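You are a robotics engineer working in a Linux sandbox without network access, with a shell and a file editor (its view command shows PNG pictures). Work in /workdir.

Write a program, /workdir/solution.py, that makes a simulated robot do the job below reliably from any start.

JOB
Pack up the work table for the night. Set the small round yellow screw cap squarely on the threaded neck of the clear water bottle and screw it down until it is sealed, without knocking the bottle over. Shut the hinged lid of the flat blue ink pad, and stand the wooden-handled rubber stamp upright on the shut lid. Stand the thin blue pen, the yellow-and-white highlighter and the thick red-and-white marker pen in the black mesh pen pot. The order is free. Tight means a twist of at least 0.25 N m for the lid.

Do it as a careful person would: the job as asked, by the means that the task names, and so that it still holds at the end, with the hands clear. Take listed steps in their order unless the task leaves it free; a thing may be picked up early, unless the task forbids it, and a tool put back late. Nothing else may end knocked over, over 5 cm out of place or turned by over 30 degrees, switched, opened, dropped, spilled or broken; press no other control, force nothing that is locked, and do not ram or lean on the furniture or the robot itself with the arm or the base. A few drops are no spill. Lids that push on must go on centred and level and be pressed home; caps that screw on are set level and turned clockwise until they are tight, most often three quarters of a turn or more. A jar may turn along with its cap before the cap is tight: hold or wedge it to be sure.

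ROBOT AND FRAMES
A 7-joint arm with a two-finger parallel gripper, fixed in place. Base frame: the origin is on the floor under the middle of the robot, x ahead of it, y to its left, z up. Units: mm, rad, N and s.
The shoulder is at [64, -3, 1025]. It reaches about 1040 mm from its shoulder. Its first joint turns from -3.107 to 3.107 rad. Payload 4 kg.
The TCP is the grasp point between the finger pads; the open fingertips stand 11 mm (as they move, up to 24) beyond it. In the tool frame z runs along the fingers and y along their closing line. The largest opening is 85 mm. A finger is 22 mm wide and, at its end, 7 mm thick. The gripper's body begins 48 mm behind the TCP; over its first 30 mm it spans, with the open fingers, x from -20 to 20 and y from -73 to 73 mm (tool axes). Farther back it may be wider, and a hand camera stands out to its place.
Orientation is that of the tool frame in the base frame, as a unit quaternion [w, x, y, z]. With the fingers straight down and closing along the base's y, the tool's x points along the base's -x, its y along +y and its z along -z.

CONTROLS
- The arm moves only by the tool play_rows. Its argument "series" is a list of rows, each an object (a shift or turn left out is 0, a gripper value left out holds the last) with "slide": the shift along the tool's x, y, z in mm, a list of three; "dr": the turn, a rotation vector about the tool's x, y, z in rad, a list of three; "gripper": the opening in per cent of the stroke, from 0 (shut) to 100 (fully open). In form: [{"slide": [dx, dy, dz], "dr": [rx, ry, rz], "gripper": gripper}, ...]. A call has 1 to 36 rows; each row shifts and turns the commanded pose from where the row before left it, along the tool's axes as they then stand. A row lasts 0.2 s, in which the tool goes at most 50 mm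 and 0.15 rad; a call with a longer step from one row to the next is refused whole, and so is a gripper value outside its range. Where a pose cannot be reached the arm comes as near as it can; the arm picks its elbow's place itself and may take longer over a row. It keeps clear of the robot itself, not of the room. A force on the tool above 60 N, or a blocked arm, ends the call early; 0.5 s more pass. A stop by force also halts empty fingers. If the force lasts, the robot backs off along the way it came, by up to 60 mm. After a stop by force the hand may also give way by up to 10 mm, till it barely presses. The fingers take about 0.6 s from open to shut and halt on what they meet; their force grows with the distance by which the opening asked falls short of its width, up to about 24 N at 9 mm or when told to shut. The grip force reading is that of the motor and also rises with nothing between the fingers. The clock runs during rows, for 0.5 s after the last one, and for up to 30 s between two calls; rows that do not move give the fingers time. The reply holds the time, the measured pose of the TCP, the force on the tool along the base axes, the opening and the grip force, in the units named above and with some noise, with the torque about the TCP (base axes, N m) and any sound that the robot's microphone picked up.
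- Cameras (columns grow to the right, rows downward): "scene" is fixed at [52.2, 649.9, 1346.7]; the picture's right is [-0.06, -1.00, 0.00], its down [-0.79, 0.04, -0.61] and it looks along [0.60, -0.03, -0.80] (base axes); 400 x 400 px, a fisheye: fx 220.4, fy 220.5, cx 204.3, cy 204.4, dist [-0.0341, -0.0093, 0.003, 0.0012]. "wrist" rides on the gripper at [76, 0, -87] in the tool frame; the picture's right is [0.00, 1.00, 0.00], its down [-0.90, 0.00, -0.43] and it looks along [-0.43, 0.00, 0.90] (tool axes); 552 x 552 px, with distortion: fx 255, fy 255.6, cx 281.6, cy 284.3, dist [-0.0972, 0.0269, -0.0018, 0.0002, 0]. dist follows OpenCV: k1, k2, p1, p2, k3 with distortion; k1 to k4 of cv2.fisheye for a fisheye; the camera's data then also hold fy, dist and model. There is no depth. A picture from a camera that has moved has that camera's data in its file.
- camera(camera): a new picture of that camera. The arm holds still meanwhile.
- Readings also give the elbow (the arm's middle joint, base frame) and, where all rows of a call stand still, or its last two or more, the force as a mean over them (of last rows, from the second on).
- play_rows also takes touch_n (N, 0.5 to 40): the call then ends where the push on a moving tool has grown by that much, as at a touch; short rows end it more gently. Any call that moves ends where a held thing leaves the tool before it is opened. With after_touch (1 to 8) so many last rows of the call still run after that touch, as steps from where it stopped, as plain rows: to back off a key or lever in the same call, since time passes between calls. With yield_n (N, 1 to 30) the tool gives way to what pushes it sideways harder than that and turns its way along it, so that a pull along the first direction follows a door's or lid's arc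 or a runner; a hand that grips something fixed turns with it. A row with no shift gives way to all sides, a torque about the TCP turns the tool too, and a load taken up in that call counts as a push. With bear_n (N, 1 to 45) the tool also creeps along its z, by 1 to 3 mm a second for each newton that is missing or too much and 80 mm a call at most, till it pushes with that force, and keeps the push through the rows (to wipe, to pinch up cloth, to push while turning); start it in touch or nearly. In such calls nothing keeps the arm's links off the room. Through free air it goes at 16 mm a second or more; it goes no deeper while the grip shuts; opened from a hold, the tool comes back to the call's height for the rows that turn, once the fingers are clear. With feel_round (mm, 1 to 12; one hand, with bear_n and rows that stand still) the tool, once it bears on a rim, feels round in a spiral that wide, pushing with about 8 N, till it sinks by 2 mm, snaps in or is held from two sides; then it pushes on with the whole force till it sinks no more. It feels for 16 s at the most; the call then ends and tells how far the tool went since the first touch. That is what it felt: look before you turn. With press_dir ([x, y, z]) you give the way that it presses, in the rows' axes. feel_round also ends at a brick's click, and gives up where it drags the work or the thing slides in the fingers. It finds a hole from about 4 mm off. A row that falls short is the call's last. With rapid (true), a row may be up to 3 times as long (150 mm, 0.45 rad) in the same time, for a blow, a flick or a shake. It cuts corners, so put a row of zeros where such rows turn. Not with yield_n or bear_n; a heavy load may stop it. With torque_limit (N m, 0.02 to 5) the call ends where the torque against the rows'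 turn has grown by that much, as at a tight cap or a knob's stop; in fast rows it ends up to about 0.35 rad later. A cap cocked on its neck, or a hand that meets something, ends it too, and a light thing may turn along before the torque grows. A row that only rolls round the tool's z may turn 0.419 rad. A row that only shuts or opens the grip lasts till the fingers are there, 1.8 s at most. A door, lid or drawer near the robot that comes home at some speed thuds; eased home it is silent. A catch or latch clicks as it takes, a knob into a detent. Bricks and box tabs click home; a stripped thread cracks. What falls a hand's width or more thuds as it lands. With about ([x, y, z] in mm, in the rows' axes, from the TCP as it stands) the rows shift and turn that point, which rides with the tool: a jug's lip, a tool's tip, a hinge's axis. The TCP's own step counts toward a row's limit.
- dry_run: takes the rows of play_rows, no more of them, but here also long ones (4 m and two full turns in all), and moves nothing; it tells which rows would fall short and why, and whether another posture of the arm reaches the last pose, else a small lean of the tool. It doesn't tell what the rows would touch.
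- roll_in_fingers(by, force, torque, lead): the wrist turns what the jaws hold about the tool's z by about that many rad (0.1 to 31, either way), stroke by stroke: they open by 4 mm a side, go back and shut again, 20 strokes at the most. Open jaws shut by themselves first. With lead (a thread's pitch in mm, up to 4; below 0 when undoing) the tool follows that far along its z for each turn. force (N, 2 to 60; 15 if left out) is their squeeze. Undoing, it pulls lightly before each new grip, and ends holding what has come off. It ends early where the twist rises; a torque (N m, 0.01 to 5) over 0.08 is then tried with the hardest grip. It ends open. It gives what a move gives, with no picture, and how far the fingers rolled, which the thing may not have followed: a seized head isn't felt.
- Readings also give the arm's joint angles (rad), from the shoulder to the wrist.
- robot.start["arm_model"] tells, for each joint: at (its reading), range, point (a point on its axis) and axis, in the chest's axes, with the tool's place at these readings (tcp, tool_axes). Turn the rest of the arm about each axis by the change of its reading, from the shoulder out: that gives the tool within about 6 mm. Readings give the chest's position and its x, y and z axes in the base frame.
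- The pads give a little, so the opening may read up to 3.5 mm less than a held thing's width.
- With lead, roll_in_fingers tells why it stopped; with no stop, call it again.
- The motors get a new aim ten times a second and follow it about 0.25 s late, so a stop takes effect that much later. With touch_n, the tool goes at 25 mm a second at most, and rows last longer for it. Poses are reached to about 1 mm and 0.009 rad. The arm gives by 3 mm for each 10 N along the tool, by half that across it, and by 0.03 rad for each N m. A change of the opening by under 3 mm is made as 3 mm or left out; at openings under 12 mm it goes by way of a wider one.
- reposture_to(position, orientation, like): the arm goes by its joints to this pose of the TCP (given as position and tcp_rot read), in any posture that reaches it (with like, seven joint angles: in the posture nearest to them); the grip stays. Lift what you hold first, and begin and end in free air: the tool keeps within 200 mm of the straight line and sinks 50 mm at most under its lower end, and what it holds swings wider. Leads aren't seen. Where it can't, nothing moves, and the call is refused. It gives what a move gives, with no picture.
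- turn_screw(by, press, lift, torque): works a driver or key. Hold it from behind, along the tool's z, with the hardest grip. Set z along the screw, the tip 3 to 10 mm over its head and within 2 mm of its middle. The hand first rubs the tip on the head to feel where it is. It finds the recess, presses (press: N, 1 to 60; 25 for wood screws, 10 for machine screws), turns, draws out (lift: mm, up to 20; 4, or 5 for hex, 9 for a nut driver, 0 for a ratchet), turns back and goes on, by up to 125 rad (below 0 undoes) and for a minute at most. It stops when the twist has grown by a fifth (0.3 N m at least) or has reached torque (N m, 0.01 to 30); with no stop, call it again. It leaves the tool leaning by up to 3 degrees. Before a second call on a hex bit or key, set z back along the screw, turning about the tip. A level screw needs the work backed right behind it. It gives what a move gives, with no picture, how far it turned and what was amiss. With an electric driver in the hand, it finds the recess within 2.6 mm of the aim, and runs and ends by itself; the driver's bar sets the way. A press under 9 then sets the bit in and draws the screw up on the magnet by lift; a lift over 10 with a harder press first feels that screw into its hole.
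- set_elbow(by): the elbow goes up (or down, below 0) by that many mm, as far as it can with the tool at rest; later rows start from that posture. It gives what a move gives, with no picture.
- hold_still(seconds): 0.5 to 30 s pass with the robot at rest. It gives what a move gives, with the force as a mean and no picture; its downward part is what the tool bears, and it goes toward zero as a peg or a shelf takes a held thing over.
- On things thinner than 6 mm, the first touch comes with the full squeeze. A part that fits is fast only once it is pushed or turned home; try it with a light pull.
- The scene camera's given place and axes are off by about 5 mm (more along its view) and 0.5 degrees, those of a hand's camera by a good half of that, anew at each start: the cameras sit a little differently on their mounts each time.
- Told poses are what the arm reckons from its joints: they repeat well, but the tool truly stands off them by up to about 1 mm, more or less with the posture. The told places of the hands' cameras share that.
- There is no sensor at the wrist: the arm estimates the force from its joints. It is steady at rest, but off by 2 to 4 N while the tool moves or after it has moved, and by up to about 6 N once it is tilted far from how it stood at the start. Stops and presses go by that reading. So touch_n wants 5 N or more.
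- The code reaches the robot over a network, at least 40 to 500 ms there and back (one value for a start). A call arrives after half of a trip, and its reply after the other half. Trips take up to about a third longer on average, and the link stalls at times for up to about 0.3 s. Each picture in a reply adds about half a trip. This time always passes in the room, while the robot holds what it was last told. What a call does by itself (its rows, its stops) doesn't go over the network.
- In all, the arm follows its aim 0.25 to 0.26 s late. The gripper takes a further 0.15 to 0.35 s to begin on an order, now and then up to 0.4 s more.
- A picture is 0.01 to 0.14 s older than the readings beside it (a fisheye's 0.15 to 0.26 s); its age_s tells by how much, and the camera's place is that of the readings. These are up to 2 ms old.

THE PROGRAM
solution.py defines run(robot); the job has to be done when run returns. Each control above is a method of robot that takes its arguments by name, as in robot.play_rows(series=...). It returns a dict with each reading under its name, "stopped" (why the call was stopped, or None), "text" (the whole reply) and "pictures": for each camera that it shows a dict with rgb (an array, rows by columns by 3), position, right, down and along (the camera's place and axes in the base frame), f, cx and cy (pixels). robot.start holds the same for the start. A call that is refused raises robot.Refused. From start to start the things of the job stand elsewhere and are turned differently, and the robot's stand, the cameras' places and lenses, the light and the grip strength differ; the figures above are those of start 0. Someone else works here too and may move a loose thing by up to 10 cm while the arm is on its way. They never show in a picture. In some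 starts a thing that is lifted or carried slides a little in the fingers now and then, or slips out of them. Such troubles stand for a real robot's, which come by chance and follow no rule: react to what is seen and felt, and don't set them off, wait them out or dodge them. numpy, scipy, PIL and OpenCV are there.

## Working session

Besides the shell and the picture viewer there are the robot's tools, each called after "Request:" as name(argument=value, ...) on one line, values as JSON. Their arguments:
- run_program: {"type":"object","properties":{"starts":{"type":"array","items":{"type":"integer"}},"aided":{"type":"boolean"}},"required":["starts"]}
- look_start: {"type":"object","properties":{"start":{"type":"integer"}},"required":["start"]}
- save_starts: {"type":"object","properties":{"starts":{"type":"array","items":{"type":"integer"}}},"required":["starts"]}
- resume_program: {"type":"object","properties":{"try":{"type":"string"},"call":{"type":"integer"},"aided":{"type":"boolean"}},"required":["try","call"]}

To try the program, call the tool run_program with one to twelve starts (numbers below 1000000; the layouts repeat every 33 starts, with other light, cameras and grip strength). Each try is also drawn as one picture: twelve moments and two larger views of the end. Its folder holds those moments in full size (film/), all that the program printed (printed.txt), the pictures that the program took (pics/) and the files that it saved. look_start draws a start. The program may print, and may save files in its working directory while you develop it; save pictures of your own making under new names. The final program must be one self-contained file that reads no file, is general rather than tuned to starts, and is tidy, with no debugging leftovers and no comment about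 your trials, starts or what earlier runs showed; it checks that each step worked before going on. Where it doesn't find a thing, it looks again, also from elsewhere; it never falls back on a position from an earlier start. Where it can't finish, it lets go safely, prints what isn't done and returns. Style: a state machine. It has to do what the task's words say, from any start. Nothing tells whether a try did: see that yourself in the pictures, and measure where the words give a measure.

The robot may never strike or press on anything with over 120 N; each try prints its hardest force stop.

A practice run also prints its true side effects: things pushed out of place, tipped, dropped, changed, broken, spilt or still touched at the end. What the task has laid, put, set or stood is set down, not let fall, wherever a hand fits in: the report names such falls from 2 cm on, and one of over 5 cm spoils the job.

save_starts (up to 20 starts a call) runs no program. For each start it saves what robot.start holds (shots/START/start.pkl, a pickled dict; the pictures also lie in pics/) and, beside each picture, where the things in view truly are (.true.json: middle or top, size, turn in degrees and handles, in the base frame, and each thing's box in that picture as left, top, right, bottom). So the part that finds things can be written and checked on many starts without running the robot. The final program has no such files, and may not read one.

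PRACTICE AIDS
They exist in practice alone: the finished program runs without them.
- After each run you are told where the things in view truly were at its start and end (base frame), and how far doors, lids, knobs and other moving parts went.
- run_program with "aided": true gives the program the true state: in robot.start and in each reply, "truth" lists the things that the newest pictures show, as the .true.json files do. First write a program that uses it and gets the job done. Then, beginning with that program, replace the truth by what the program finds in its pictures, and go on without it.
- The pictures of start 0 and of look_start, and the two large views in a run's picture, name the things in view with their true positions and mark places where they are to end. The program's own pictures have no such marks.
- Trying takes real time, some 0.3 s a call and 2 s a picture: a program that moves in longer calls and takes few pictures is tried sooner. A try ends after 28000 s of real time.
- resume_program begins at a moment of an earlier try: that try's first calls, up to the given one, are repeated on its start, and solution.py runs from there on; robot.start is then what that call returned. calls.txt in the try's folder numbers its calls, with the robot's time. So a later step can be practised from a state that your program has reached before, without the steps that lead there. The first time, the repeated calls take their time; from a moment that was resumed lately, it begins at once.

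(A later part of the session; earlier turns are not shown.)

```bash
cd /workdir && cat src/00_head.py src/10_geometry.py src/20_arm.py src/30_planner.py
```

```text
"""Pack up the work table: cap on the bottle, stamp on the shut ink pad, pens in the pot.

The hand camera is calibrated against the table top, and each thing is found by fitting its
shape to the colours in the pictures. A state machine then works through the job: it looks
again just before every grasp and every set-down, and checks each step before it goes on.
Units are mm, rad and N, in the base frame unless a name says otherwise.
"""
import itertools
import math
from dataclasses import dataclass, replace

import cv2
import numpy as np
from scipy.optimize import least_squares, minimize
from scipy.spatial.transform import Rotation

UP = np.array([0.0, 0.0, 1.0])


class Trouble(Exception):
    """A step did not work; the state machine decides what comes next."""


# ---------------------------------------------------------------------------- geometry

def turn(vector):
    return Rotation.from_rotvec(vector).as_matrix()


def turn_between(first, second):
    """The rotation vector, in base axes, that takes one orientation to another."""
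    return Rotation.from_matrix(second @ np.swapaxes(first, -1, -2)).as_rotvec()


def level(heading):
    """The level unit vector with this heading."""
    return np.array([math.cos(heading), math.sin(heading), 0.0])


def at_height(place, z):
    return np.array([place[0], place[1], z], float)


def apart(first, second):
    """The level distance between two places."""
    return math.hypot(first[0] - second[0], first[1] - second[1])


def bearing(place):
    return math.atan2(place[1], place[0])


def aimed(heading, tilt=0.0):
    """Fingers down, the camera on the side of heading, the tips leaning that way by tilt."""
    upright = np.column_stack([level(heading), level(heading - math.pi / 2), -UP])
    return upright @ turn([0.0, tilt, 0.0])


@dataclass(frozen=True)
class Pose:
    p: np.ndarray
    R: np.ndarray

    @staticmethod
    def putting(tool_point, place, R):
        """The pose with orientation R that brings a point of the tool to a place."""
        return Pose(np.asarray(place, float) - R @ np.asarray(tool_point, float), R)

    def to_base(self, points):
        return np.asarray(points, float) @ self.R.T + self.p

    def to_tool(self, points):
        return (np.asarray(points, float) - self.p) @ self.R

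    def shifted(self, by):
        return Pose(self.p + by, self.R)

    def raised(self, by):
        return self.shifted(by * UP)

    def backed(self, by):
        return self.shifted(-by * self.R[:, 2])

    def swung(self, vector, about):
        rotation = turn(vector)
        return Pose(about + rotation @ (self.p - about), rotation @ self.R)

    def towards(self, other, share):
        return Pose(self.p + share * (other.p - self.p),
                    turn(share * turn_between(self.R, other.R)) @ self.R)

    def off(self, other):
        """The distance and the angle to another pose."""
        return np.linalg.norm(other.p - self.p), np.linalg.norm(turn_between(self.R, other.R))


# ---------------------------------------------------------------------------- the arm

STROKE = 85.0
FINGER_HALF_WIDTH = 11.0
PALM = np.array([0.0, 0.0, -48.0])
PALM_HALF_WIDTH = 20.0
HAND_CAMERA = np.array([76.0, 0.0, -87.0])


def fingertip(width):
    """How far the fingertips stand beyond the TCP: they move on an arc as they close."""
    return 11.0 + 0.935 * (math.sqrt(57.15 ** 2 - (width / 2 - 4.9) ** 2) - 43.04)


def lowest_corner(width, tilt):
    """The middle between the two lowest fingertip corners of a leaning hand, in tool axes."""
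    side = 0.0 if abs(tilt) < 1e-3 else -math.copysign(FINGER_HALF_WIDTH, tilt)
    return np.array([side, 0.0, fingertip(width)])


class Kinematics:
    """Forward and inverse kinematics from the robot's own description, for many postures at once."""

    def __init__(self, start):
        model = start["arm_model"]
        chest, origin = np.array(start["chest axes"]).T, np.array(start["chest position"])
        self.axes = np.array(model["axis"]) @ chest.T
        self.axes /= np.linalg.norm(self.axes, axis=1)[:, None]
        self.points = np.array(model["point"]) @ chest.T + origin
        self.readings = np.array(model["at"])
        self.limits = np.array(model["range"])
        self.tcp = chest @ model["tcp"] + origin
        self.tool = chest @ np.array(model["tool_axes"]).T
        tcp, tool, joints, _ = (part[0] for part in self.forward(np.zeros((1, 7))))
        self.straight_tool = tool
        self.shoulder = at_height(joints[0], joints[1, 2])
        self.upper_arm, self.forearm, self.hand = np.diff([*joints[[1, 3, 5], 2], tcp[2]])

    def forward(self, q):
        """The TCP, the tool's axes, and each joint's place and axis."""
        R, shift = np.tile(np.eye(3), (len(q), 1, 1)), np.zeros((len(q), 3))
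        joints, axes = [], []
        for i, (axis, point) in enumerate(zip(self.axes, self.points)):
            joints.append(R @ point + shift)
            axes.append(R @ axis)
            R = R @ turn(np.outer(q[:, i] - self.readings[i], axis))
            shift = joints[-1] - R @ point
        return R @ self.tcp + shift, R @ self.tool, np.stack(joints, 1), np.stack(axes, 1)

    def pose(self, q):
        tcp, tool, _, _ = self.forward(q[None])
        return Pose(tcp[0], tool[0])

    def solve(self, p, R, q, steps, keep_elbow=False):
        """The postures nearest to q that reach the poses, and whether they do so with room to spare."""
        for step in range(steps + 1):
            tcp, tool, joints, axes = self.forward(q)
            error = np.hstack([(p - tcp) / 300.0, turn_between(tool, R)])
            if step == steps:
                break
            J = np.concatenate([np.cross(axes, tcp[:, None] - joints) / 300.0, axes], 2)
            if keep_elbow:
                J[:, 2] = 0.0
            gram = np.swapaxes(J, 1, 2) @ J + 3e-4 * np.eye(6)
            change = (J @ np.linalg.solve(gram, error[..., None]))[..., 0]
            q = q + change * np.minimum(1.0, 0.4 / (np.abs(change).max(1) + 1e-9))[:, None]
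        within = ((q > self.limits[:, 0] + 0.1) & (q < self.limits[:, 1] - 0.1)).all(1)
        return q, within & (q[:, 3] > 0.3) & (np.abs(error).max(1) < 0.004)

    def postures(self, p, R, swivel, flip):
        """Elbow-up postures for the poses; swivel sets the elbow aside, flip (1 or -1) bends the wrist."""
        wrist = p - self.hand * R[:, :, 2] - self.shoulder
        a, b = self.upper_arm, self.forearm
        span = np.clip(np.linalg.norm(wrist, axis=1), a - b + 1.0, a + b - 1.0)
        q = np.zeros((len(p), 7))
        q[:, 2] = swivel
        q[:, 3] = np.arccos((span ** 2 - a ** 2 - b ** 2) / (2 * a * b))
        ahead, rise = b * np.sin(q[:, 3]) * np.cos(swivel), a + b * np.cos(q[:, 3])
        aside = -b * np.sin(q[:, 3]) * np.sin(swivel)
        outward = np.sqrt(np.maximum(wrist[:, 0] ** 2 + wrist[:, 1] ** 2 - aside ** 2, 1.0))
        q[:, 0] = np.arctan2(wrist[:, 1], wrist[:, 0]) - np.arctan2(aside, outward)
        q[:, 1] = np.arctan2(outward, wrist[:, 2]) - np.arctan2(ahead, rise)
        forearm = self.forward(q)[1] @ self.straight_tool.T
        M = np.swapaxes(forearm, 1, 2) @ R @ self.straight_tool.T
        q[:, 4] = -np.arctan2(flip * M[:, 1, 2], flip * M[:, 0, 2])
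        q[:, 5] = flip * np.arccos(np.clip(M[:, 2, 2], -1.0, 1.0))
        q[:, 6] = -np.arctan2(flip * M[:, 2, 1], -flip * M[:, 2, 0])
        return self.solve(p, R, q, 6, keep_elbow=True)


class Arm:
    """The robot's controls in terms of poses. It keeps the readings and the pose last commanded."""

    def __init__(self, robot):
        self.robot = robot
        self.read(robot.start)
        self.aim = self.pose
        self.opening = STROKE

    def read(self, reply):
        w, x, y, z = reply["tcp_rot"]
        self.pose = Pose(np.array(reply["position"]), Rotation.from_quat([x, y, z, w]).as_matrix())
        self.q = np.array(reply["joint angles"])
        self.force = np.array(reply.get("mean force", reply["ft_force"]))
        self.torque = np.array(reply["torque"])
        self.width = reply["width"]
        self.stopped = reply["stopped"]
        note(self, reply)  #DEV

    def play(self, poses, **options):
        """Play one row for each pose; tell whether the call was stopped on the way."""
        for first in range(0, len(poses), 36):
            rows = []
            for pose in poses[first:first + 36]:
                rows.append({"slide": self.aim.to_tool(pose.p).tolist(),
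                             "dr": (turn_between(self.aim.R, pose.R) @ self.aim.R).tolist()})
                self.aim = pose
            self.read(self.robot.play_rows(series=rows, **options))
            if self.stopped:
                self.aim = self.pose
                return True
        return False

    def steps_to(self, goal, step):
        distance, angle = self.aim.off(goal)
        count = max(1, math.ceil(distance / step), math.ceil(angle / 0.1))
        return [self.aim.towards(goal, (i + 1) / count) for i in range(count)]

    def check_arrival(self):
        distance, angle = self.pose.off(self.aim)
        if self.stopped or distance > 5.0 or angle > 0.04:
            self.aim = self.pose
            raise Trouble("the hand did not get where it was sent")

    def move(self, goal, step=25.0):
        """Go in a straight line through free air."""
        self.play(self.steps_to(goal, step))
        self.check_arrival()

    def move_exactly(self, goal, step=25.0):
        self.move(goal, step)
        for _ in range(3):
            if self.pose.off(goal)[0] < 0.7:
                break
            self.aim = self.aim.towards(self.pose, 0.6)
            self.move(goal)

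    def withdraw(self, by, step=12.0):
        """Leave a contact by this shift, and take the commanded pose from the readings again."""
        self.play(self.steps_to(self.aim.shifted(by), step) + [self.aim.shifted(by)])
        self.aim = self.pose

    def feel_to(self, goal, force=6.0, step=3.0):
        """Go gently towards goal; tell whether something was touched on the way."""
        return self.play(self.steps_to(goal, step), touch_n=force)

    def bear(self, force, poses):
        """Go through the poses while pushing straight down."""
        return self.play(poses, bear_n=force, press_dir=(-UP @ self.aim.R).tolist())

    def open_to(self, opening):
        if abs(opening - self.opening) > 0.5:
            rows = [{"gripper": 100.0 * min(opening, STROKE) / STROKE}] * 2
            self.read(self.robot.play_rows(series=rows))
            self.opening = opening

    def shut(self):
        self.open_to(0.0)

    def rest(self, seconds=0.5):
        self.read(self.robot.hold_still(seconds=seconds))

    def take_posture(self, q, pose):
        x, y, z, w = Rotation.from_matrix(pose.R).as_quat().tolist()
        try:
            self.read(self.robot.reposture_to(position=pose.p.tolist(), orientation=[w, x, y, z],
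                                              like=q.tolist()))
        except self.robot.Refused as refusal:
            raise Trouble(f"the arm refused a posture ({refusal})") from None
        self.aim = pose
        self.check_arrival()


# ---------------------------------------------------------------------------- keeping clear

CLUTTER_HEIGHT = 35.0
UNSEEN_HEIGHT = 250.0
POSSIBLE_SHIFT = 100.0
NO_LOAD = np.zeros((0, 4))


def finger_balls(width):
    """Balls (x, y, z, radius in tool axes) that cover the fingers and their links."""
    tip, half = fingertip(width), width / 2
    one = [(-6, half + 4, tip - 5, 5.5), (6, half + 4, tip - 5, 5.5), (0, half + 5, tip - 18, 11),
           (0, half + 12, tip - 38, 15), (0, half / 2 + 33, -45, 18), (0, 52, -68, 20)]
    return np.array([(x, side * y, z, r) for x, y, z, r in one for side in (-1, 1)])


BODY_BALLS = np.array([(0, 0, -72, 26), (0, 0, -105, 44), (0, 0, -145, 58), (0, 0, -190, 52),
                       (0, 0, -235, 48), (0, 0, -275, 48), (0, 0, -310, 52), (52, 0, -100, 18),
                       (80, -22, -98, 20), (80, 0, -98, 20), (80, 22, -98, 20)], float)


@dataclass
class Plan:
    """A way of doing a step: the poses to go through in straight lines, and the posture to begin in."""
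    poses: list
    cost: float = 0.0
    detail: object = None
    posture: np.ndarray = None
    room: float = 0.0


class Planner:
    """Chooses postures and joint-space routes that keep the arm off the things on the table."""

    def __init__(self, kinematics):
        self.kinematics = kinematics
        self.table = None
        self.random = np.random.default_rng(0)

    def balls(self, q, width, load):
        """The balls of the fingers and their load, then those of the hand's body and the forearm."""
        tcp, tool, joints, _ = self.kinematics.forward(q)
        hand = np.vstack([finger_balls(width), load, BODY_BALLS])
        centres = tcp[:, None] + hand[:, :3] @ np.swapaxes(tool, 1, 2)
        shares = np.array([0.2, 0.4, 0.6, 0.8, 1.0])[:, None]
        forearm = joints[:, None, 5] + shares * (joints[:, None, 3] - joints[:, None, 5])
        return np.hstack([centres, forearm]), np.r_[hand[:, 3], [50.0] * 5], len(hand) - len(BODY_BALLS)

    def room(self, q, width, load, posts, travelling=False):
        """The least gap, in each posture, to the upright cylinders in posts (x, y, radius, top).

        Low clutter counts too; the fingers may come down among it, except while travelling.
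        """
        centres, radii, fingers = self.balls(q, width, load)
        gaps = centres[..., 2] - radii - self.table - CLUTTER_HEIGHT
        if not travelling:
            gaps[:, :fingers] = np.inf
        gaps[:, fingers:] += 0.0 if travelling else 10.0
        for x, y, radius, top in posts:
            beside = np.hypot(centres[..., 0] - x, centres[..., 1] - y) - radius
            above = centres[..., 2] - top
            outside = np.hypot(np.maximum(beside, 0.0), np.maximum(above, 0.0))
            gaps = np.minimum(gaps, outside + np.minimum(np.maximum(beside, above), 0.0) - radii)
        return gaps.min(1)

    def rank(self, plans, width, posts, load=NO_LOAD, q_now=None, least_room=4.0):
        """The plans that can be carried out, with their postures, the best first."""
        variants = [(swivel, flip) for swivel in (0.0, -0.7, 0.7) for flip in (1.0, -1.0)]
        swivel, flip = np.tile(variants, (len(plans), 1)).T
        which = np.repeat(np.arange(len(plans)), len(variants))
        p = np.array([[pose.p for pose in plan.poses] for plan in plans])
        R = np.array([[pose.R for pose in plan.poses] for plan in plans])
        first, good = self.kinematics.postures(p[which, 0], R[which, 0], swivel, flip)
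        q, room, strain = first, np.full(len(first), np.inf), np.zeros(len(first))
        for i in range(p.shape[1]):
            which, first, q, room, strain = (part[good] for part in (which, first, q, room, strain))
            if not len(q):
                return []
            q, good = self.kinematics.solve(p[which, i], R[which, i], q, 4)
            room = np.minimum(room, self.room(q, width, load, posts))
            good &= (room > least_room) & (np.abs(q[:, 5]) > 0.2)
            near_limit = np.maximum(np.abs(q) - self.kinematics.limits[:, 1] + 0.45, 0.0).sum(1)
            near_singular = np.maximum(0.6 - np.abs(q[:, [3, 5]]), 0.0).sum(1)
            strain = np.maximum(strain, 3.0 * near_limit + 2.0 * near_singular)
        cost = strain + 0.5 * np.abs(first[:, 2]) + 4.0 * np.exp(-room / 15.0)
        if q_now is not None:
            cost += 0.25 * np.abs(first - q_now).max(1)
        ranked = [replace(plans[which[i]], cost=plans[which[i]].cost + cost[i], posture=first[i], room=room[i])
                  for i in np.flatnonzero(good)]
        return sorted(ranked, key=lambda plan: plan.cost)

    def lifted(self, q, by):
        """A posture like q with the hand higher, drawn in as far as the arm's reach demands."""
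        pose = self.kinematics.pose(q)
        inward = np.outer(np.arange(0.0, 201.0, 40.0), -level(bearing(pose.p)))
        count = len(inward)
        found, good = self.kinematics.solve(pose.p + by * UP + inward, np.tile(pose.R, (count, 1, 1)),
                                            np.tile(q, (count, 1)), 12, keep_elbow=True)
        return found[np.argmax(good)] if good.any() else None

    @staticmethod
    def between(first, second, step=0.03):
        return np.linspace(first, second, 2 + int(np.abs(second - first).max() / step))

    def route_cost(self, stops, width, load, posts, margin):
        """Time on the way, plus a price for passing low where a thing may have been moved to."""
        q = np.vstack([self.between(a, b) for a, b in zip(stops, stops[1:])])
        room = self.room(q, width, load, posts, travelling=True)
        walked = np.r_[0.0, np.cumsum(np.abs(np.diff(q, axis=0)).max(1))]
        wanted = np.minimum(margin, np.minimum(room[0] - 3.0 + 40.0 * walked,
                                               room[-1] - 3.0 + 40.0 * (walked[-1] - walked)))
        if (room < wanted).any():
            return np.inf
        widened = [(x, y, radius + POSSIBLE_SHIFT, top) for x, y, radius, top in posts]
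        exposed = np.clip(1.0 - self.room(q, width, load, widened, travelling=True) / 15.0, 0.0, 4.0)
        path = np.linalg.norm(np.diff(self.kinematics.forward(q)[0], axis=0), axis=1)
        return walked[-1] + 0.15 * len(stops) + 0.004 * (exposed[1:] * path).sum()

    def route(self, start, goal, width, load, posts):
        """The postures to stop at on a free way from start to goal, each a short hop from the last."""
        rises = [[[]] + [[q] for q in (self.lifted(end, by) for by in (90.0, 180.0, 270.0)) if q is not None]
                 for end in (start, goal)]
        ways = [[start, *up, *down, goal] for up, down in itertools.product(*rises)]
        for margin in (30.0, 30.0, 20.0, 12.0):
            costs = [self.route_cost(stops, width, load, posts, margin) for stops in ways]
            if min(costs) < np.inf:
                stops = ways[int(np.argmin(costs))]
                return [q for a, b in zip(stops, stops[1:]) for q in self.hops(a, b)]
            ways = [[start, *rises[0][self.random.integers(len(rises[0]))], self.detour(start, goal),
                     *rises[1][self.random.integers(len(rises[1]))], goal] for _ in range(40)]
        raise Trouble("there is no free way for the arm")

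    def detour(self, start, goal):
        """A random posture between two others, with the arm drawn up."""
        q = start + self.random.uniform(0.2, 0.8) * (goal - start) + self.random.normal(0.0, 0.2, 7)
        q[1], q[3] = self.random.uniform(-0.1, 0.4), self.random.uniform(0.9, 1.7)
        return np.clip(q, self.kinematics.limits[:, 0] + 0.15, self.kinematics.limits[:, 1] - 0.15)

    def hops(self, start, goal):
        """Split a joint move until the TCP stays near a straight line in each part, as the arm requires."""
        path = self.kinematics.forward(self.between(start, goal, 0.1))[0]
        bulge = np.linalg.norm(path - np.linspace(path[0], path[-1], len(path)), axis=1).max()
        if bulge < 120.0 and path[:, 2].min() > min(path[0, 2], path[-1, 2]) - 25.0:
            return [goal]
        middle = (start + goal) / 2
        return self.hops(start, middle) + self.hops(middle, goal)
```

Request:
run_program(starts=[0,1,2,3,4,5,6,7,8,9,10], aided=true)

```text
start 0: the program ran to its end; ended at 30 s after 12 calls; force stops 0; side effects: none; picture: runs/012_start0/film.png
truly, at the start (base frame, mm): water bottle middle [493.0, 371.0, 886.0], turned -116.0 degrees; ink pad lid middle [422.0, 533.0, 822.0], turned to 110.0 degrees (shut 0.0, open 180.0); rubber stamp middle [625.0, 166.0, 817.0], turned 84.0 degrees; ink pad middle [466.0, 503.0, 786.0], turned 56.0 degrees; pen middle [316.0, -127.0, 785.0], turned -84.0 degrees; pen pot middle [725.0, 264.0, 829.0], turned -51.0 degrees; highlighter middle [490.0, -47.0, 788.0], turned 0.0 degrees; marker pen middle [391.0, -101.0, 789.0], turned 0.0 degrees; lid middle [460.0, 250.0, 786.0], turned -90.0 degrees
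truly, at the end (base frame, mm): water bottle middle [493.0, 371.0, 886.0], turned -116.0 degrees; ink pad lid middle [422.0, 533.0, 822.0], turned to 110.0 degrees (shut 0.0, open 180.0); rubber stamp middle [625.0, 166.0, 817.0], turned 84.0 degrees; ink pad middle [466.0, 503.0, 786.0], turned 56.0 degrees; pen middle [316.0, -127.0, 785.0], turned -84.0 degrees; pen pot middle [725.0, 264.0, 829.0], turned -51.0 degrees; highlighter middle [490.0, -47.0, 788.0], turned 0.0 degrees; marker pen middle [391.0, -101.0, 789.0], turned 0.0 degrees; spray bottle trigger middle [867.0, -16.0, 1005.0], turned to -0.0 degrees (shut 0.0, open 20.0); highlighter cap middle [491.0, 0.0, 788.0], turned 0.0 degrees; lid middle [460.0, 250.0, 786.0], turned -90.0 degrees; marker pen cap middle [392.0, -49.0, 789.0], turned 0.0 degrees; kitchen scale middle [680.0, -120.0, 789.0], turned -90.0 degrees
truly, parts that move: ink pad lid turns from 0 (shut) to 180 (open) degrees: 110 at the start, 110 to 110 on the way, 110 at the end; poetry book cover turns from 0 (shut) to 180 (open) degrees: -0 at the start, -0 to -0 on the way, -0 at the end; spray bottle trigger turns from 0 (shut) to 20 (open) degrees: -0 at the start, -0 to -0 on the way, -0 at the end; desk fan vanes turns from 0 (shut) to 180 (open) degrees: -0 at the start, -0 to -0 on the way, -0 at the end

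start 1: the program ran to its end; ended at 32 s after 12 calls; force stops 0; side effects: none; picture: runs/012_start1/film.png
truly, at the start (base frame, mm): water bottle middle [455.0, 8.0, 886.0], turned 70.0 degrees; ink pad lid middle [545.0, 455.0, 822.0], turned to 110.0 degrees (shut 0.0, open 180.0); rubber stamp middle [691.0, 267.0, 817.0], turned -96.0 degrees; ink pad middle [496.0, 477.0, 786.0], turned -114.0 degrees; pen middle [582.0, 78.0, 785.0], turned 177.0 degrees; pen pot middle [757.0, 2.0, 829.0], turned 97.0 degrees; highlighter middle [590.0, -97.0, 788.0], turned 0.0 degrees; marker pen middle [491.0, -151.0, 789.0], turned 0.0 degrees; marker pen cap middle [492.0, -99.0, 789.0], turned 0.0 degrees; lid middle [560.0, 200.0, 786.0], turned -90.0 degrees
truly, at the end (base frame, mm): water bottle middle [455.0, 8.0, 886.0], turned 70.0 degrees; ink pad lid middle [545.0, 455.0, 822.0], turned to 110.0 degrees (shut 0.0, open 180.0); rubber stamp middle [691.0, 267.0, 817.0], turned -96.0 degrees; ink pad middle [496.0, 477.0, 786.0], turned -114.0 degrees; pen middle [582.0, 78.0, 785.0], turned 177.0 degrees; pen pot middle [757.0, 2.0, 829.0], turned 97.0 degrees; highlighter middle [590.0, -97.0, 788.0], turned 0.0 degrees; marker pen middle [491.0, -151.0, 789.0], turned 0.0 degrees; lid middle [560.0, 200.0, 786.0], turned -90.0 degrees; highlighter cap middle [591.0, -50.0, 788.0], turned 0.0 degrees; marker pen cap middle [492.0, -99.0, 789.0], turned 0.0 degrees
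truly, parts that move: ink pad lid turns from 0 (shut) to 180 (open) degrees: 110 at the start, 110 to 110 on the way, 110 at the end; poetry book cover turns from 0 (shut) to 180 (open) degrees: -0 at the start, -0 to -0 on the way, -0 at the end

start 2: the program ran to its end; ended at 33 s after 12 calls; force stops 0; side effects: none; picture: runs/012_start2/film.png
truly, at the start (base frame, mm): water bottle middle [575.0, 91.0, 886.0], turned 136.0 degrees; ink pad lid middle [450.0, 531.0, 822.0], turned to 110.0 degrees (shut 0.0, open 180.0); rubber stamp middle [451.0, 342.0, 817.0], turned 22.0 degrees; pen middle [676.0, 119.0, 785.0], turned -62.0 degrees; pen pot middle [788.0, 289.0, 829.0], turned -20.0 degrees; highlighter middle [540.0, -47.0, 788.0], turned 0.0 degrees; marker pen middle [441.0, -101.0, 789.0], turned 0.0 degrees; marker pen cap middle [442.0, -49.0, 789.0], turned 0.0 degrees; highlighter cap middle [541.0, 0.0, 788.0], turned 0.0 degrees; kitchen scale tare button middle [644.0, -175.0, 799.0], slid to -0.0 (shut 0.0, open 2.0)
truly, at the end (base frame, mm): water bottle middle [575.0, 91.0, 886.0], turned 136.0 degrees; ink pad lid middle [450.0, 531.0, 822.0], turned to 110.0 degrees (shut 0.0, open 180.0); rubber stamp middle [451.0, 342.0, 817.0], turned 22.0 degrees; ink pad middle [471.0, 581.0, 786.0], turned 157.0 degrees; pen middle [676.0, 119.0, 785.0], turned -62.0 degrees; pen pot middle [788.0, 289.0, 829.0], turned -20.0 degrees; highlighter middle [540.0, -47.0, 788.0], turned 0.0 degrees; marker pen middle [441.0, -101.0, 789.0], turned 0.0 degrees; lid middle [510.0, 250.0, 786.0], turned -90.0 degrees; highlighter cap middle [541.0, 0.0, 788.0], turned 0.0 degrees; marker pen cap middle [442.0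, -49.0, 789.0], turned 0.0 degrees
truly, parts that move: ink pad lid turns from 0 (shut) to 180 (open) degrees: 110 at the start, 110 to 110 on the way, 110 at the end; kitchen scale tare button slides from 0 (shut) to 2 (open) mm: -0 at the start, -0 to -0 on the way, -0 at the end; poetry book cover turns from 0 (shut) to 180 (open) degrees: -0 at the start, -0 to -0 on the way, -0 at the end; spray bottle trigger turns from 0 (shut) to 20 (open) degrees: -0 at the start, -0 to -0 on the way, -0 at the end

start 3: the program ran to its end; ended at 33 s after 12 calls; force stops 0; side effects: none; picture: runs/012_start3/film.png
truly, at the start (base frame, mm): water bottle middle [592.0, 36.0, 886.0], turned 111.0 degrees; ink pad lid middle [505.0, 182.0, 822.0], turned to 110.0 degrees (shut 0.0, open 180.0); rubber stamp middle [678.0, 232.0, 817.0], turned 46.0 degrees; ink pad middle [456.0, 203.0, 786.0], turned -113.0 degrees; pen middle [444.0, 29.0, 785.0], turned -95.0 degrees; pen pot middle [744.0, 86.0, 829.0], turned 54.0 degrees; highlighter middle [591.0, -97.0, 788.0], turned 0.0 degrees; marker pen middle [491.0, -151.0, 789.0], turned 0.0 degrees; lid middle [560.0, 200.0, 786.0], turned -90.0 degrees; marker pen cap middle [492.0, -98.0, 789.0], turned 0.0 degrees
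truly, at the end (base frame, mm): water bottle middle [592.0, 36.0, 886.0], turned 111.0 degrees; ink pad lid middle [505.0, 182.0, 822.0], turned to 110.0 degrees (shut 0.0, open 180.0); rubber stamp middle [678.0, 232.0, 817.0], turned 46.0 degrees; ink pad middle [456.0, 203.0, 786.0], turned -113.0 degrees; pen middle [444.0, 29.0, 785.0], turned -95.0 degrees; pen pot middle [744.0, 86.0, 829.0], turned 54.0 degrees; highlighter middle [591.0, -97.0, 788.0], turned 0.0 degrees; marker pen middle [491.0, -151.0, 789.0], turned 0.0 degrees; lid middle [560.0, 200.0, 786.0], turned -90.0 degrees; highlighter cap middle [591.0, -50.0, 788.0], turned 0.0 degrees; marker pen cap middle [492.0, -98.0, 789.0], turned 0.0 degrees
truly, parts that move: ink pad lid turns from 0 (shut) to 180 (open) degrees: 110 at the start, 110 to 110 on the way, 110 at the end; poetry book cover turns from 0 (shut) to 180 (open) degrees: -0 at the start, -0 to -0 on the way, -0 at the end

start 4: the program ran to its end; ended at 32 s after 12 calls; force stops 0; side effects: none; picture: runs/012_start4/film.png
truly, at the start (base frame, mm): water bottle middle [576.0, 181.0, 886.0], turned -98.0 degrees; ink pad lid middle [359.0, 460.0, 822.0], turned to 110.0 degrees (shut 0.0, open 180.0); rubber stamp middle [693.0, 265.0, 817.0], turned -14.0 degrees; ink pad middle [355.0, 407.0, 786.0], turned -4.0 degrees; pen middle [395.0, 101.0, 785.0], turned -166.0 degrees; pen pot middle [721.0, 97.0, 829.0], turned -49.0 degrees; highlighter middle [491.0, 3.0, 788.0], turned 0.0 degrees; marker pen middle [391.0, -51.0, 789.0], turned 0.0 degrees; lid middle [460.0, 300.0, 786.0], turned -90.0 degrees
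truly, at the end (base frame, mm): water bottle middle [576.0, 181.0, 886.0], turned -98.0 degrees; ink pad lid middle [359.0, 460.0, 822.0], turned to 110.0 degrees (shut 0.0, open 180.0); rubber stamp middle [693.0, 265.0, 817.0], turned -14.0 degrees; ink pad middle [355.0, 407.0, 786.0], turned -4.0 degrees; pen middle [395.0, 101.0, 785.0], turned -166.0 degrees; pen pot middle [721.0, 97.0, 829.0], turned -49.0 degrees; highlighter middle [491.0, 3.0, 788.0], turned 0.0 degrees; marker pen middle [391.0, -51.0, 789.0], turned 0.0 degrees; highlighter cap middle [491.0, 50.0, 788.0], turned 0.0 degrees; lid middle [460.0, 300.0, 786.0], turned -90.0 degrees; marker pen cap middle [392.0, 1.0, 789.0], turned 0.0 degrees; kitchen scale middle [680.0, -70.0, 789.0], turned -90.0 degrees; kitchen scale tare button middle [594.0, -125.0, 799.0], slid to -0.0 (shut 0.0, open 2.0); spray bottle middle [880.0, 0.0, 915.0], turned -70.0 degrees
truly, parts that move: ink pad lid turns from 0 (shut) to 180 (open) degrees: 110 at the start, 110 to 110 on the way, 110 at the end; poetry book cover turns from 0 (shut) to 180 (open) degrees: -0 at the start, -0 to -0 on the way, -0 at the end; desk fan vanes turns from 0 (shut) to 180 (open) degrees: -0 at the start, -0 to -0 on the way, -0 at the end; spray bottle trigger turns from 0 (shut) to 20 (open) degrees: -0 at the start, -0 to -0 on the way, -0 at the end; kitchen scale tare button slides from 0 (shut) to 2 (open) mm: -0 at the start, -0 to -0 on the way, -0 at the end

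start 5: the program ran to its end; ended at 31 s after 13 calls; force stops 0; side effects: none; picture: runs/012_start5/film.png
truly, at the start (base frame, mm): water bottle middle [562.0, 220.0, 886.0], turned 162.0 degrees; ink pad lid middle [312.0, 444.0, 822.0], turned to 110.0 degrees (shut 0.0, open 180.0); rubber stamp middle [496.0, 520.0, 817.0], turned 13.0 degrees; ink pad middle [364.0, 432.0, 786.0], turned 77.0 degrees; pen middle [363.0, 211.0, 785.0], turned 77.0 degrees; pen pot middle [711.0, 316.0, 829.0], turned -37.0 degrees; highlighter middle [491.0, 3.0, 788.0], turned 0.0 degrees; marker pen middle [391.0, -51.0, 789.0], turned 0.0 degrees
truly, at the end (base frame, mm): water bottle middle [562.0, 220.0, 886.0], turned 162.0 degrees; ink pad lid middle [312.0, 444.0, 822.0], turned to 110.0 degrees (shut 0.0, open 180.0); rubber stamp middle [496.0, 520.0, 817.0], turned 13.0 degrees; ink pad middle [364.0, 432.0, 786.0], turned 77.0 degrees; pen middle [363.0, 211.0, 785.0], turned 77.0 degrees; pen pot middle [711.0, 316.0, 829.0], turned -37.0 degrees; highlighter middle [491.0, 3.0, 788.0], turned 0.0 degrees; marker pen middle [391.0, -51.0, 789.0], turned 0.0 degrees; highlighter cap middle [491.0, 50.0, 788.0], turned 0.0 degrees; lid middle [460.0, 300.0, 786.0], turned -90.0 degrees; marker pen cap middle [392.0, 1.0, 789.0], turned 0.0 degrees; kitchen scale middle [680.0, -70.0, 789.0], turned -90.0 degrees; kitchen scale tare button middle [594.0, -125.0, 799.0], slid to -0.0 (shut 0.0, open 2.0); spray bottle middle [880.0, 0.0, 915.0], turned -70.0 degrees
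truly, parts that move: ink pad lid turns from 0 (shut) to 180 (open) degrees: 110 at the start, 110 to 110 on the way, 110 at the end; poetry book cover turns from 0 (shut) to 180 (open) degrees: -0 at the start, -0 to -0 on the way, -0 at the end; desk fan vanes turns from 0 (shut) to 180 (open) degrees: -0 at the start, -0 to -0 on the way, -0 at the end; spray bottle trigger turns from 0 (shut) to 20 (open) degrees: -0 at the start, -0 to -0 on the way, -0 at the end; kitchen scale tare button slides from 0 (shut) to 2 (open) mm: -0 at the start, -0 to -0 on the way, -0 at the end

start 6: the program ran to its end; ended at 34 s after 12 calls; force stops 0; side effects: none; picture: runs/012_start6/film.png
truly, at the start (base frame, mm): water bottle middle [461.0, 219.0, 886.0], turned 136.0 degrees; ink pad lid middle [403.0, 391.0, 822.0], turned to 110.0 degrees (shut 0.0, open 180.0); rubber stamp middle [747.0, 250.0, 817.0], turned 160.0 degrees; ink pad middle [457.0, 394.0, 786.0], turned 93.0 degrees; pen middle [518.0, 84.0, 785.0], turned 63.0 degrees; pen pot middle [764.0, 37.0, 829.0], turned -175.0 degrees; highlighter middle [590.0, -47.0, 788.0], turned 0.0 degrees; marker pen middle [491.0, -101.0, 789.0], turned 0.0 degrees; lid middle [560.0, 250.0, 786.0], turned -90.0 degrees
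truly, at the end (base frame, mm): water bottle middle [461.0, 219.0, 886.0], turned 136.0 degrees; ink pad lid middle [403.0, 391.0, 822.0], turned to 110.0 degrees (shut 0.0, open 180.0); rubber stamp middle [747.0, 250.0, 817.0], turned 160.0 degrees; ink pad middle [457.0, 394.0, 786.0], turned 93.0 degrees; pen middle [518.0, 84.0, 785.0], turned 63.0 degrees; pen pot middle [764.0, 37.0, 829.0], turned -175.0 degrees; highlighter middle [590.0, -47.0, 788.0], turned 0.0 degrees; marker pen middle [491.0, -101.0, 789.0], turned 0.0 degrees; lid middle [560.0, 250.0, 786.0], turned -90.0 degrees; highlighter cap middle [591.0, 0.0, 788.0], turned 0.0 degrees; marker pen cap middle [492.0, -49.0, 789.0], turned 0.0 degrees
truly, parts that move: ink pad lid turns from 0 (shut) to 180 (open) degrees: 110 at the start, 110 to 110 on the way, 110 at the end

start 7: the program ran to its end; ended at 35 s after 12 calls; force stops 0; side effects: none; picture: runs/012_start7/film.png
truly, at the start (base frame, mm): water bottle middle [584.0, 95.0, 886.0], turned 90.0 degrees; ink pad lid middle [636.0, 223.0, 822.0], turned to 110.0 degrees (shut 0.0, open 180.0); rubber stamp middle [528.0, 349.0, 817.0], turned 105.0 degrees; ink pad middle [582.0, 221.0, 786.0], turned -87.0 degrees; pen middle [388.0, 180.0, 785.0], turned -109.0 degrees; pen pot middle [727.0, 54.0, 829.0], turned 164.0 degrees; highlighter middle [490.0, -97.0, 788.0], turned 0.0 degrees; marker pen middle [391.0, -151.0, 789.0], turned 0.0 degrees
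truly, at the end (base frame, mm): water bottle middle [584.0, 95.0, 886.0], turned 90.0 degrees; ink pad lid middle [636.0, 223.0, 822.0], turned to 110.0 degrees (shut 0.0, open 180.0); rubber stamp middle [528.0, 349.0, 817.0], turned 105.0 degrees; ink pad middle [582.0, 221.0, 786.0], turned -87.0 degrees; pen middle [388.0, 180.0, 785.0], turned -109.0 degrees; pen pot middle [727.0, 54.0, 829.0], turned 164.0 degrees; highlighter middle [490.0, -97.0, 788.0], turned 0.0 degrees; marker pen middle [391.0, -151.0, 789.0], turned 0.0 degrees; lid middle [460.0, 200.0, 786.0], turned -90.0 degrees; highlighter cap middle [491.0, -50.0, 788.0], turned 0.0 degrees
truly, parts that move: ink pad lid turns from 0 (shut) to 180 (open) degrees: 110 at the start, 110 to 110 on the way, 110 at the end; poetry book cover turns from 0 (shut) to 180 (open) degrees: -0 at the start, -0 to -0 on the way, -0 at the end; spray bottle trigger turns from 0 (shut) to 20 (open) degrees: -0 at the start, -0 to -0 on the way, -0 at the end

start 8: the program ran to its end; ended at 35 s after 12 calls; force stops 0; side effects: none; picture: runs/012_start8/film.png
truly, at the start (base frame, mm): water bottle middle [611.0, -13.0, 886.0], turned 116.0 degrees; ink pad lid middle [486.0, 357.0, 822.0], turned to 110.0 degrees (shut 0.0, open 180.0); rubber stamp middle [812.0, 74.0, 817.0], turned -73.0 degrees; ink pad middle [539.0, 349.0, 786.0], turned 81.0 degrees; pen middle [445.0, 82.0, 785.0], turned -114.0 degrees; pen pot middle [655.0, 154.0, 829.0], turned -37.0 degrees; highlighter middle [541.0, -97.0, 788.0], turned 0.0 degrees; marker pen middle [441.0, -151.0, 789.0], turned 0.0 degrees
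truly, at the end (base frame, mm): water bottle middle [611.0, -13.0, 886.0], turned 116.0 degrees; ink pad lid middle [486.0, 357.0, 822.0], turned to 110.0 degrees (shut 0.0, open 180.0); rubber stamp middle [812.0, 74.0, 817.0], turned -73.0 degrees; ink pad middle [539.0, 349.0, 786.0], turned 81.0 degrees; pen middle [445.0, 82.0, 785.0], turned -114.0 degrees; pen pot middle [655.0, 154.0, 829.0], turned -37.0 degrees; highlighter middle [541.0, -97.0, 788.0], turned 0.0 degrees; marker pen middle [441.0, -151.0, 789.0], turned 0.0 degrees; lid middle [510.0, 200.0, 786.0], turned -90.0 degrees; highlighter cap middle [541.0, -50.0, 788.0], turned 0.0 degrees; marker pen cap middle [442.0, -98.0, 789.0], turned 0.0 degrees
truly, parts that move: ink pad lid turns from 0 (shut) to 180 (open) degrees: 110 at the start, 110 to 110 on the way, 110 at the end; poetry book cover turns from 0 (shut) to 180 (open) degrees: -0 at the start, -0 to -0 on the way, -0 at the end; spray bottle trigger turns from 0 (shut) to 20 (open) degrees: -0 at the start, -0 to -0 on the way, -0 at the end

start 9: the program ran to its end; ended at 36 s after 12 calls; force stops 0; side effects: none; picture: runs/012_start9/film.png
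truly, at the start (base frame, mm): water bottle middle [400.0, 33.0, 886.0], turned -43.0 degrees; ink pad lid middle [492.0, 519.0, 822.0], turned to 110.0 degrees (shut 0.0, open 180.0); rubber stamp middle [842.0, 92.0, 817.0], turned 125.0 degrees; ink pad middle [466.0, 566.0, 786.0], turned -151.0 degrees; pen middle [455.0, 221.0, 785.0], turned 97.0 degrees; pen pot middle [611.0, 142.0, 829.0], turned -23.0 degrees; highlighter middle [540.0, -47.0, 788.0], turned 0.0 degrees; marker pen middle [441.0, -101.0, 789.0], turned 0.0 degrees; marker pen cap middle [442.0, -49.0, 789.0], turned 0.0 degrees; highlighter cap middle [541.0, 0.0, 788.0], turned 0.0 degrees
truly, at the end (base frame, mm): water bottle middle [400.0, 33.0, 886.0], turned -43.0 degrees; ink pad lid middle [492.0, 519.0, 822.0], turned to 110.0 degrees (shut 0.0, open 180.0); rubber stamp middle [842.0, 92.0, 817.0], turned 125.0 degrees; ink pad middle [466.0, 566.0, 786.0], turned -151.0 degrees; pen middle [455.0, 221.0, 785.0], turned 97.0 degrees; pen pot middle [611.0, 142.0, 829.0], turned -23.0 degrees; highlighter middle [540.0, -47.0, 788.0], turned 0.0 degrees; marker pen middle [441.0, -101.0, 789.0], turned 0.0 degrees; lid middle [510.0, 250.0, 786.0], turned -90.0 degrees; highlighter cap middle [541.0, 0.0, 788.0], turned 0.0 degrees; marker pen cap middle [442.0, -49.0, 789.0], turned 0.0 degrees
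truly, parts that move: ink pad lid turns from 0 (shut) to 180 (open) degrees: 110 at the start, 110 to 110 on the way, 110 at the end; poetry book cover turns from 0 (shut) to 180 (open) degrees: -0 at the start, -0 to -0 on the way, -0 at the end; spray bottle trigger turns from 0 (shut) to 20 (open) degrees: -0 at the start, -0 to -0 on the way, -0 at the end

start 10: the program ran to its end; ended at 32 s after 12 calls; force stops 0; side effects: none; picture: runs/012_start10/film.png
truly, at the start (base frame, mm): water bottle middle [624.0, 139.0, 886.0], turned -79.0 degrees; ink pad lid middle [467.0, 336.0, 822.0], turned to 110.0 degrees (shut 0.0, open 180.0); rubber stamp middle [462.0, 130.0, 817.0], turned 1.0 degrees; ink pad middle [514.0, 361.0, 786.0], turned 118.0 degrees; pen middle [396.0, 32.0, 785.0], turned 64.0 degrees; pen pot middle [767.0, 83.0, 829.0], turned -156.0 degrees; highlighter middle [541.0, -97.0, 788.0], turned 0.0 degrees; marker pen middle [441.0, -151.0, 789.0], turned 0.0 degrees; marker pen cap middle [442.0, -98.0, 789.0], turned 0.0 degrees; highlighter cap middle [541.0, -50.0, 788.0], turned 0.0 degrees
truly, at the end (base frame, mm): water bottle middle [624.0, 139.0, 886.0], turned -79.0 degrees; ink pad lid middle [467.0, 336.0, 822.0], turned to 110.0 degrees (shut 0.0, open 180.0); rubber stamp middle [462.0, 130.0, 817.0], turned 1.0 degrees; ink pad middle [514.0, 361.0, 786.0], turned 118.0 degrees; pen middle [396.0, 32.0, 785.0], turned 64.0 degrees; pen pot middle [767.0, 83.0, 829.0], turned -156.0 degrees; highlighter middle [541.0, -97.0, 788.0], turned 0.0 degrees; marker pen middle [441.0, -151.0, 789.0], turned 0.0 degrees; lid middle [510.0, 200.0, 786.0], turned -90.0 degrees; highlighter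 cap middle [541.0, -50.0, 788.0], turned 0.0 degrees; spray bottle trigger middle [917.0, -66.0, 1005.0], turned to -0.0 degrees (shut 0.0, open 20.0); marker pen cap middle [442.0, -98.0, 789.0], turned 0.0 degrees
truly, parts that move: ink pad lid turns from 0 (shut) to 180 (open) degrees: 110 at the start, 110 to 110 on the way, 110 at the end; poetry book cover turns from 0 (shut) to 180 (open) degrees: -0 at the start, -0 to -0 on the way, -0 at the end; spray bottle trigger turns from 0 (shut) to 20 (open) degrees: -0 at the start, -0 to -0 on the way, -0 at the end
```

```bash
cd /workdir && ls runs/012_start0 runs/012_start0/pics && cat > dev/data.py <<'EOF'
import pickle,glob,cv2,numpy as np,os,json
def load(f):
    d=pickle.load(open(f,'rb'))
    pic=d['pic']; pic['rgb']=cv2.imdecode(pic['png'],cv2.IMREAD_COLOR)
    return d
def views(run):
    return [load(f) for f in sorted(glob.glob(run+'/v*.pkl'))]
def mont(ims,cols,out,scale=1.0):
    ims=[cv2.resize(i,None,fx=scale,fy=scale,interpolation=cv2.INTER_AREA if scale<1 else cv2.INTER_CUBIC) if scale!=1 else i for i in ims]
    h=max(i.shape[0] for i in ims); w=max(i.shape[1] for i in ims)
    rows=(len(ims)+cols-1)//cols
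    M=np.zeros((rows*h,cols*w,3),np.uint8)
    for k,i in enumerate(ims):
        if i.ndim==2: i=np.dstack([i]*3)
        M[k//cols*h:k//cols*h+i.shape[0],k%cols*w:k%cols*w+i.shape[1]]=i
    cv2.imwrite(out,M[...,::-1])
EOF
python3 -c "
import sys; sys.path.insert(0,'dev')
from data import *
V=views('runs/012_start0')
print({k:(v if k not in('png','rgb') else v.shape) for k,v in V[0]['pic'].items()})
print(V[-1]['truth']['water bottle'],V[-1]['truth']['ink pad'])
mont([v['pic']['rgb'] for v in V],3,'/tmp/m.png')
for s in range(11):
    p=views('runs/012_start%d'%s)[0]['pic']; print(s,p['rgb'].shape,p['f'],p.get('fy'),p['cx'],p['cy'],p.get('dist'),p.get('model'))
"
```

```text
runs/012_start0:
calls.txt
film
film.png
pics
printed.txt
solution.py
v001_survey.pkl
v002_survey.pkl
v003_survey.pkl
v004_survey.pkl
v005_survey.pkl
v006_survey.pkl

runs/012_start0/pics:
000_scene.json
000_scene.png
000_wrist.json
000_wrist.png
003_wrist.json
003_wrist.png
005_wrist.json
005_wrist.png
008_wrist.json
008_wrist.png
011_wrist.json
011_wrist.png
014_wrist.json
014_wrist.png
017_wrist.json
017_wrist.png
{'position': array([ 401.1,  -80.8, 1291.6]), 'right': array([-0.0025, -1.    ,  0.0022]), 'down': array([-0.9893,  0.0028,  0.1458]), 'along': array([-0.1458, -0.0018, -0.9893]), 'f': 255.0, 'cx': 281.6, 'cy': 284.3, 'fy': 255.6, 'dist': array([-0.0972,  0.0269, -0.0018,  0.0002,  0.    ]), 'model': 'radial', 'age_s': 0.028, 'png': (510712,), 'rgb': (552, 552, 3)}
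{'name': 'water bottle', 'centre': [493.0, 371.0, 886.0], 'size': [64.0, 64.0, 213.0], 'yaw': -116.0, 'tilt': 0, 'foot_top_z': [780.0, 993.0]} {'name': 'ink pad', 'centre': [466.0, 503.0, 786.0], 'size': [110.0, 72.0, 12.0], 'yaw': 56.0, 'tilt': 0, 'foot_top_z': [780.0, 792.0]}
0 (552, 552, 3) 255.0 255.6 281.6 284.3 [-0.0972  0.0269 -0.0018  0.0002  0.    ] radial
1 (552, 552, 3) 255.0 255.6 281.6 284.3 [-0.0972  0.0269 -0.0018  0.0002  0.    ] radial
2 (552, 552, 3) 255.0 255.6 281.6 284.3 [-0.0972  0.0269 -0.0018  0.0002  0.    ] radial
3 (552, 552, 3) 255.0 255.6 281.6 284.3 [-0.0972  0.0269 -0.0018  0.0002  0.    ] radial
4 (552, 552, 3) 255.0 255.6 281.6 284.3 [-0.0972  0.0269 -0.0018  0.0002  0.    ] radial
5 (552, 552, 3) 255.0 255.6 281.6 284.3 [-0.0972  0.0269 -0.0018  0.0002  0.    ] radial
6 (552, 552, 3) 255.0 255.6 281.6 284.3 [-0.0972  0.0269 -0.0018  0.0002  0.    ] radial
7 (552, 552, 3) 255.0 255.6 281.6 284.3 [-0.0972  0.0269 -0.0018  0.0002  0.    ] radial
8 (552, 552, 3) 255.0 255.6 281.6 284.3 [-0.0972  0.0269 -0.0018  0.0002  0.    ] radial
9 (552, 552, 3) 255.0 255.6 281.6 284.3 [-0.0972  0.0269 -0.0018  0.0002  0.    ] radial
10 (552, 552, 3) 255.0 255.6 281.6 284.3 [-0.0972  0.0269 -0.0018  0.0002  0.    ] radial
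```

View /tmp/m.png

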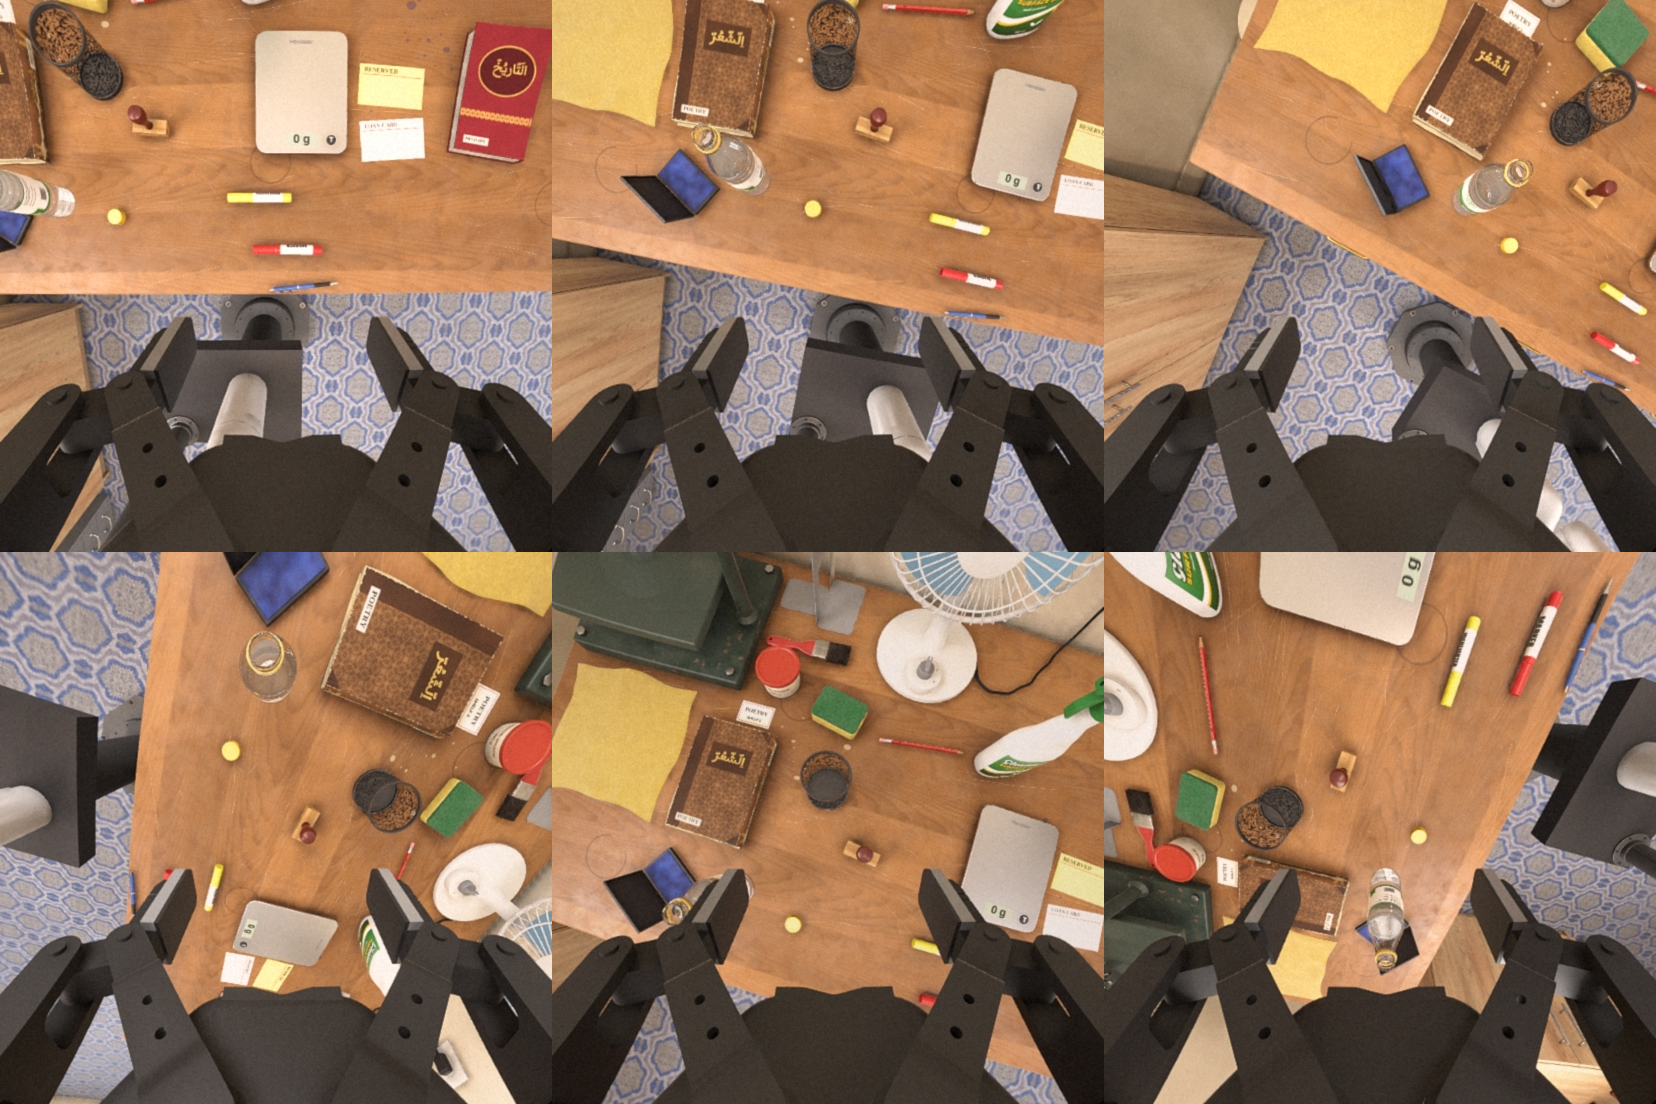

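```bash
cd /workdir && python3 -c "
import sys; sys.path.insert(0,'dev')
from data import *
ims=[]
for s in range(1,11):
    V=views('runs/012_start%d'%s); ims.append(V[1]['pic']['rgb'][:330])
for s in (1,2):
    V=views('runs/012_start%d'%s); ims.append(V[3]['pic']['rgb'][:330])
mont(ims,3,'/tmp/m.png')
"
```

```text
(no output)
```

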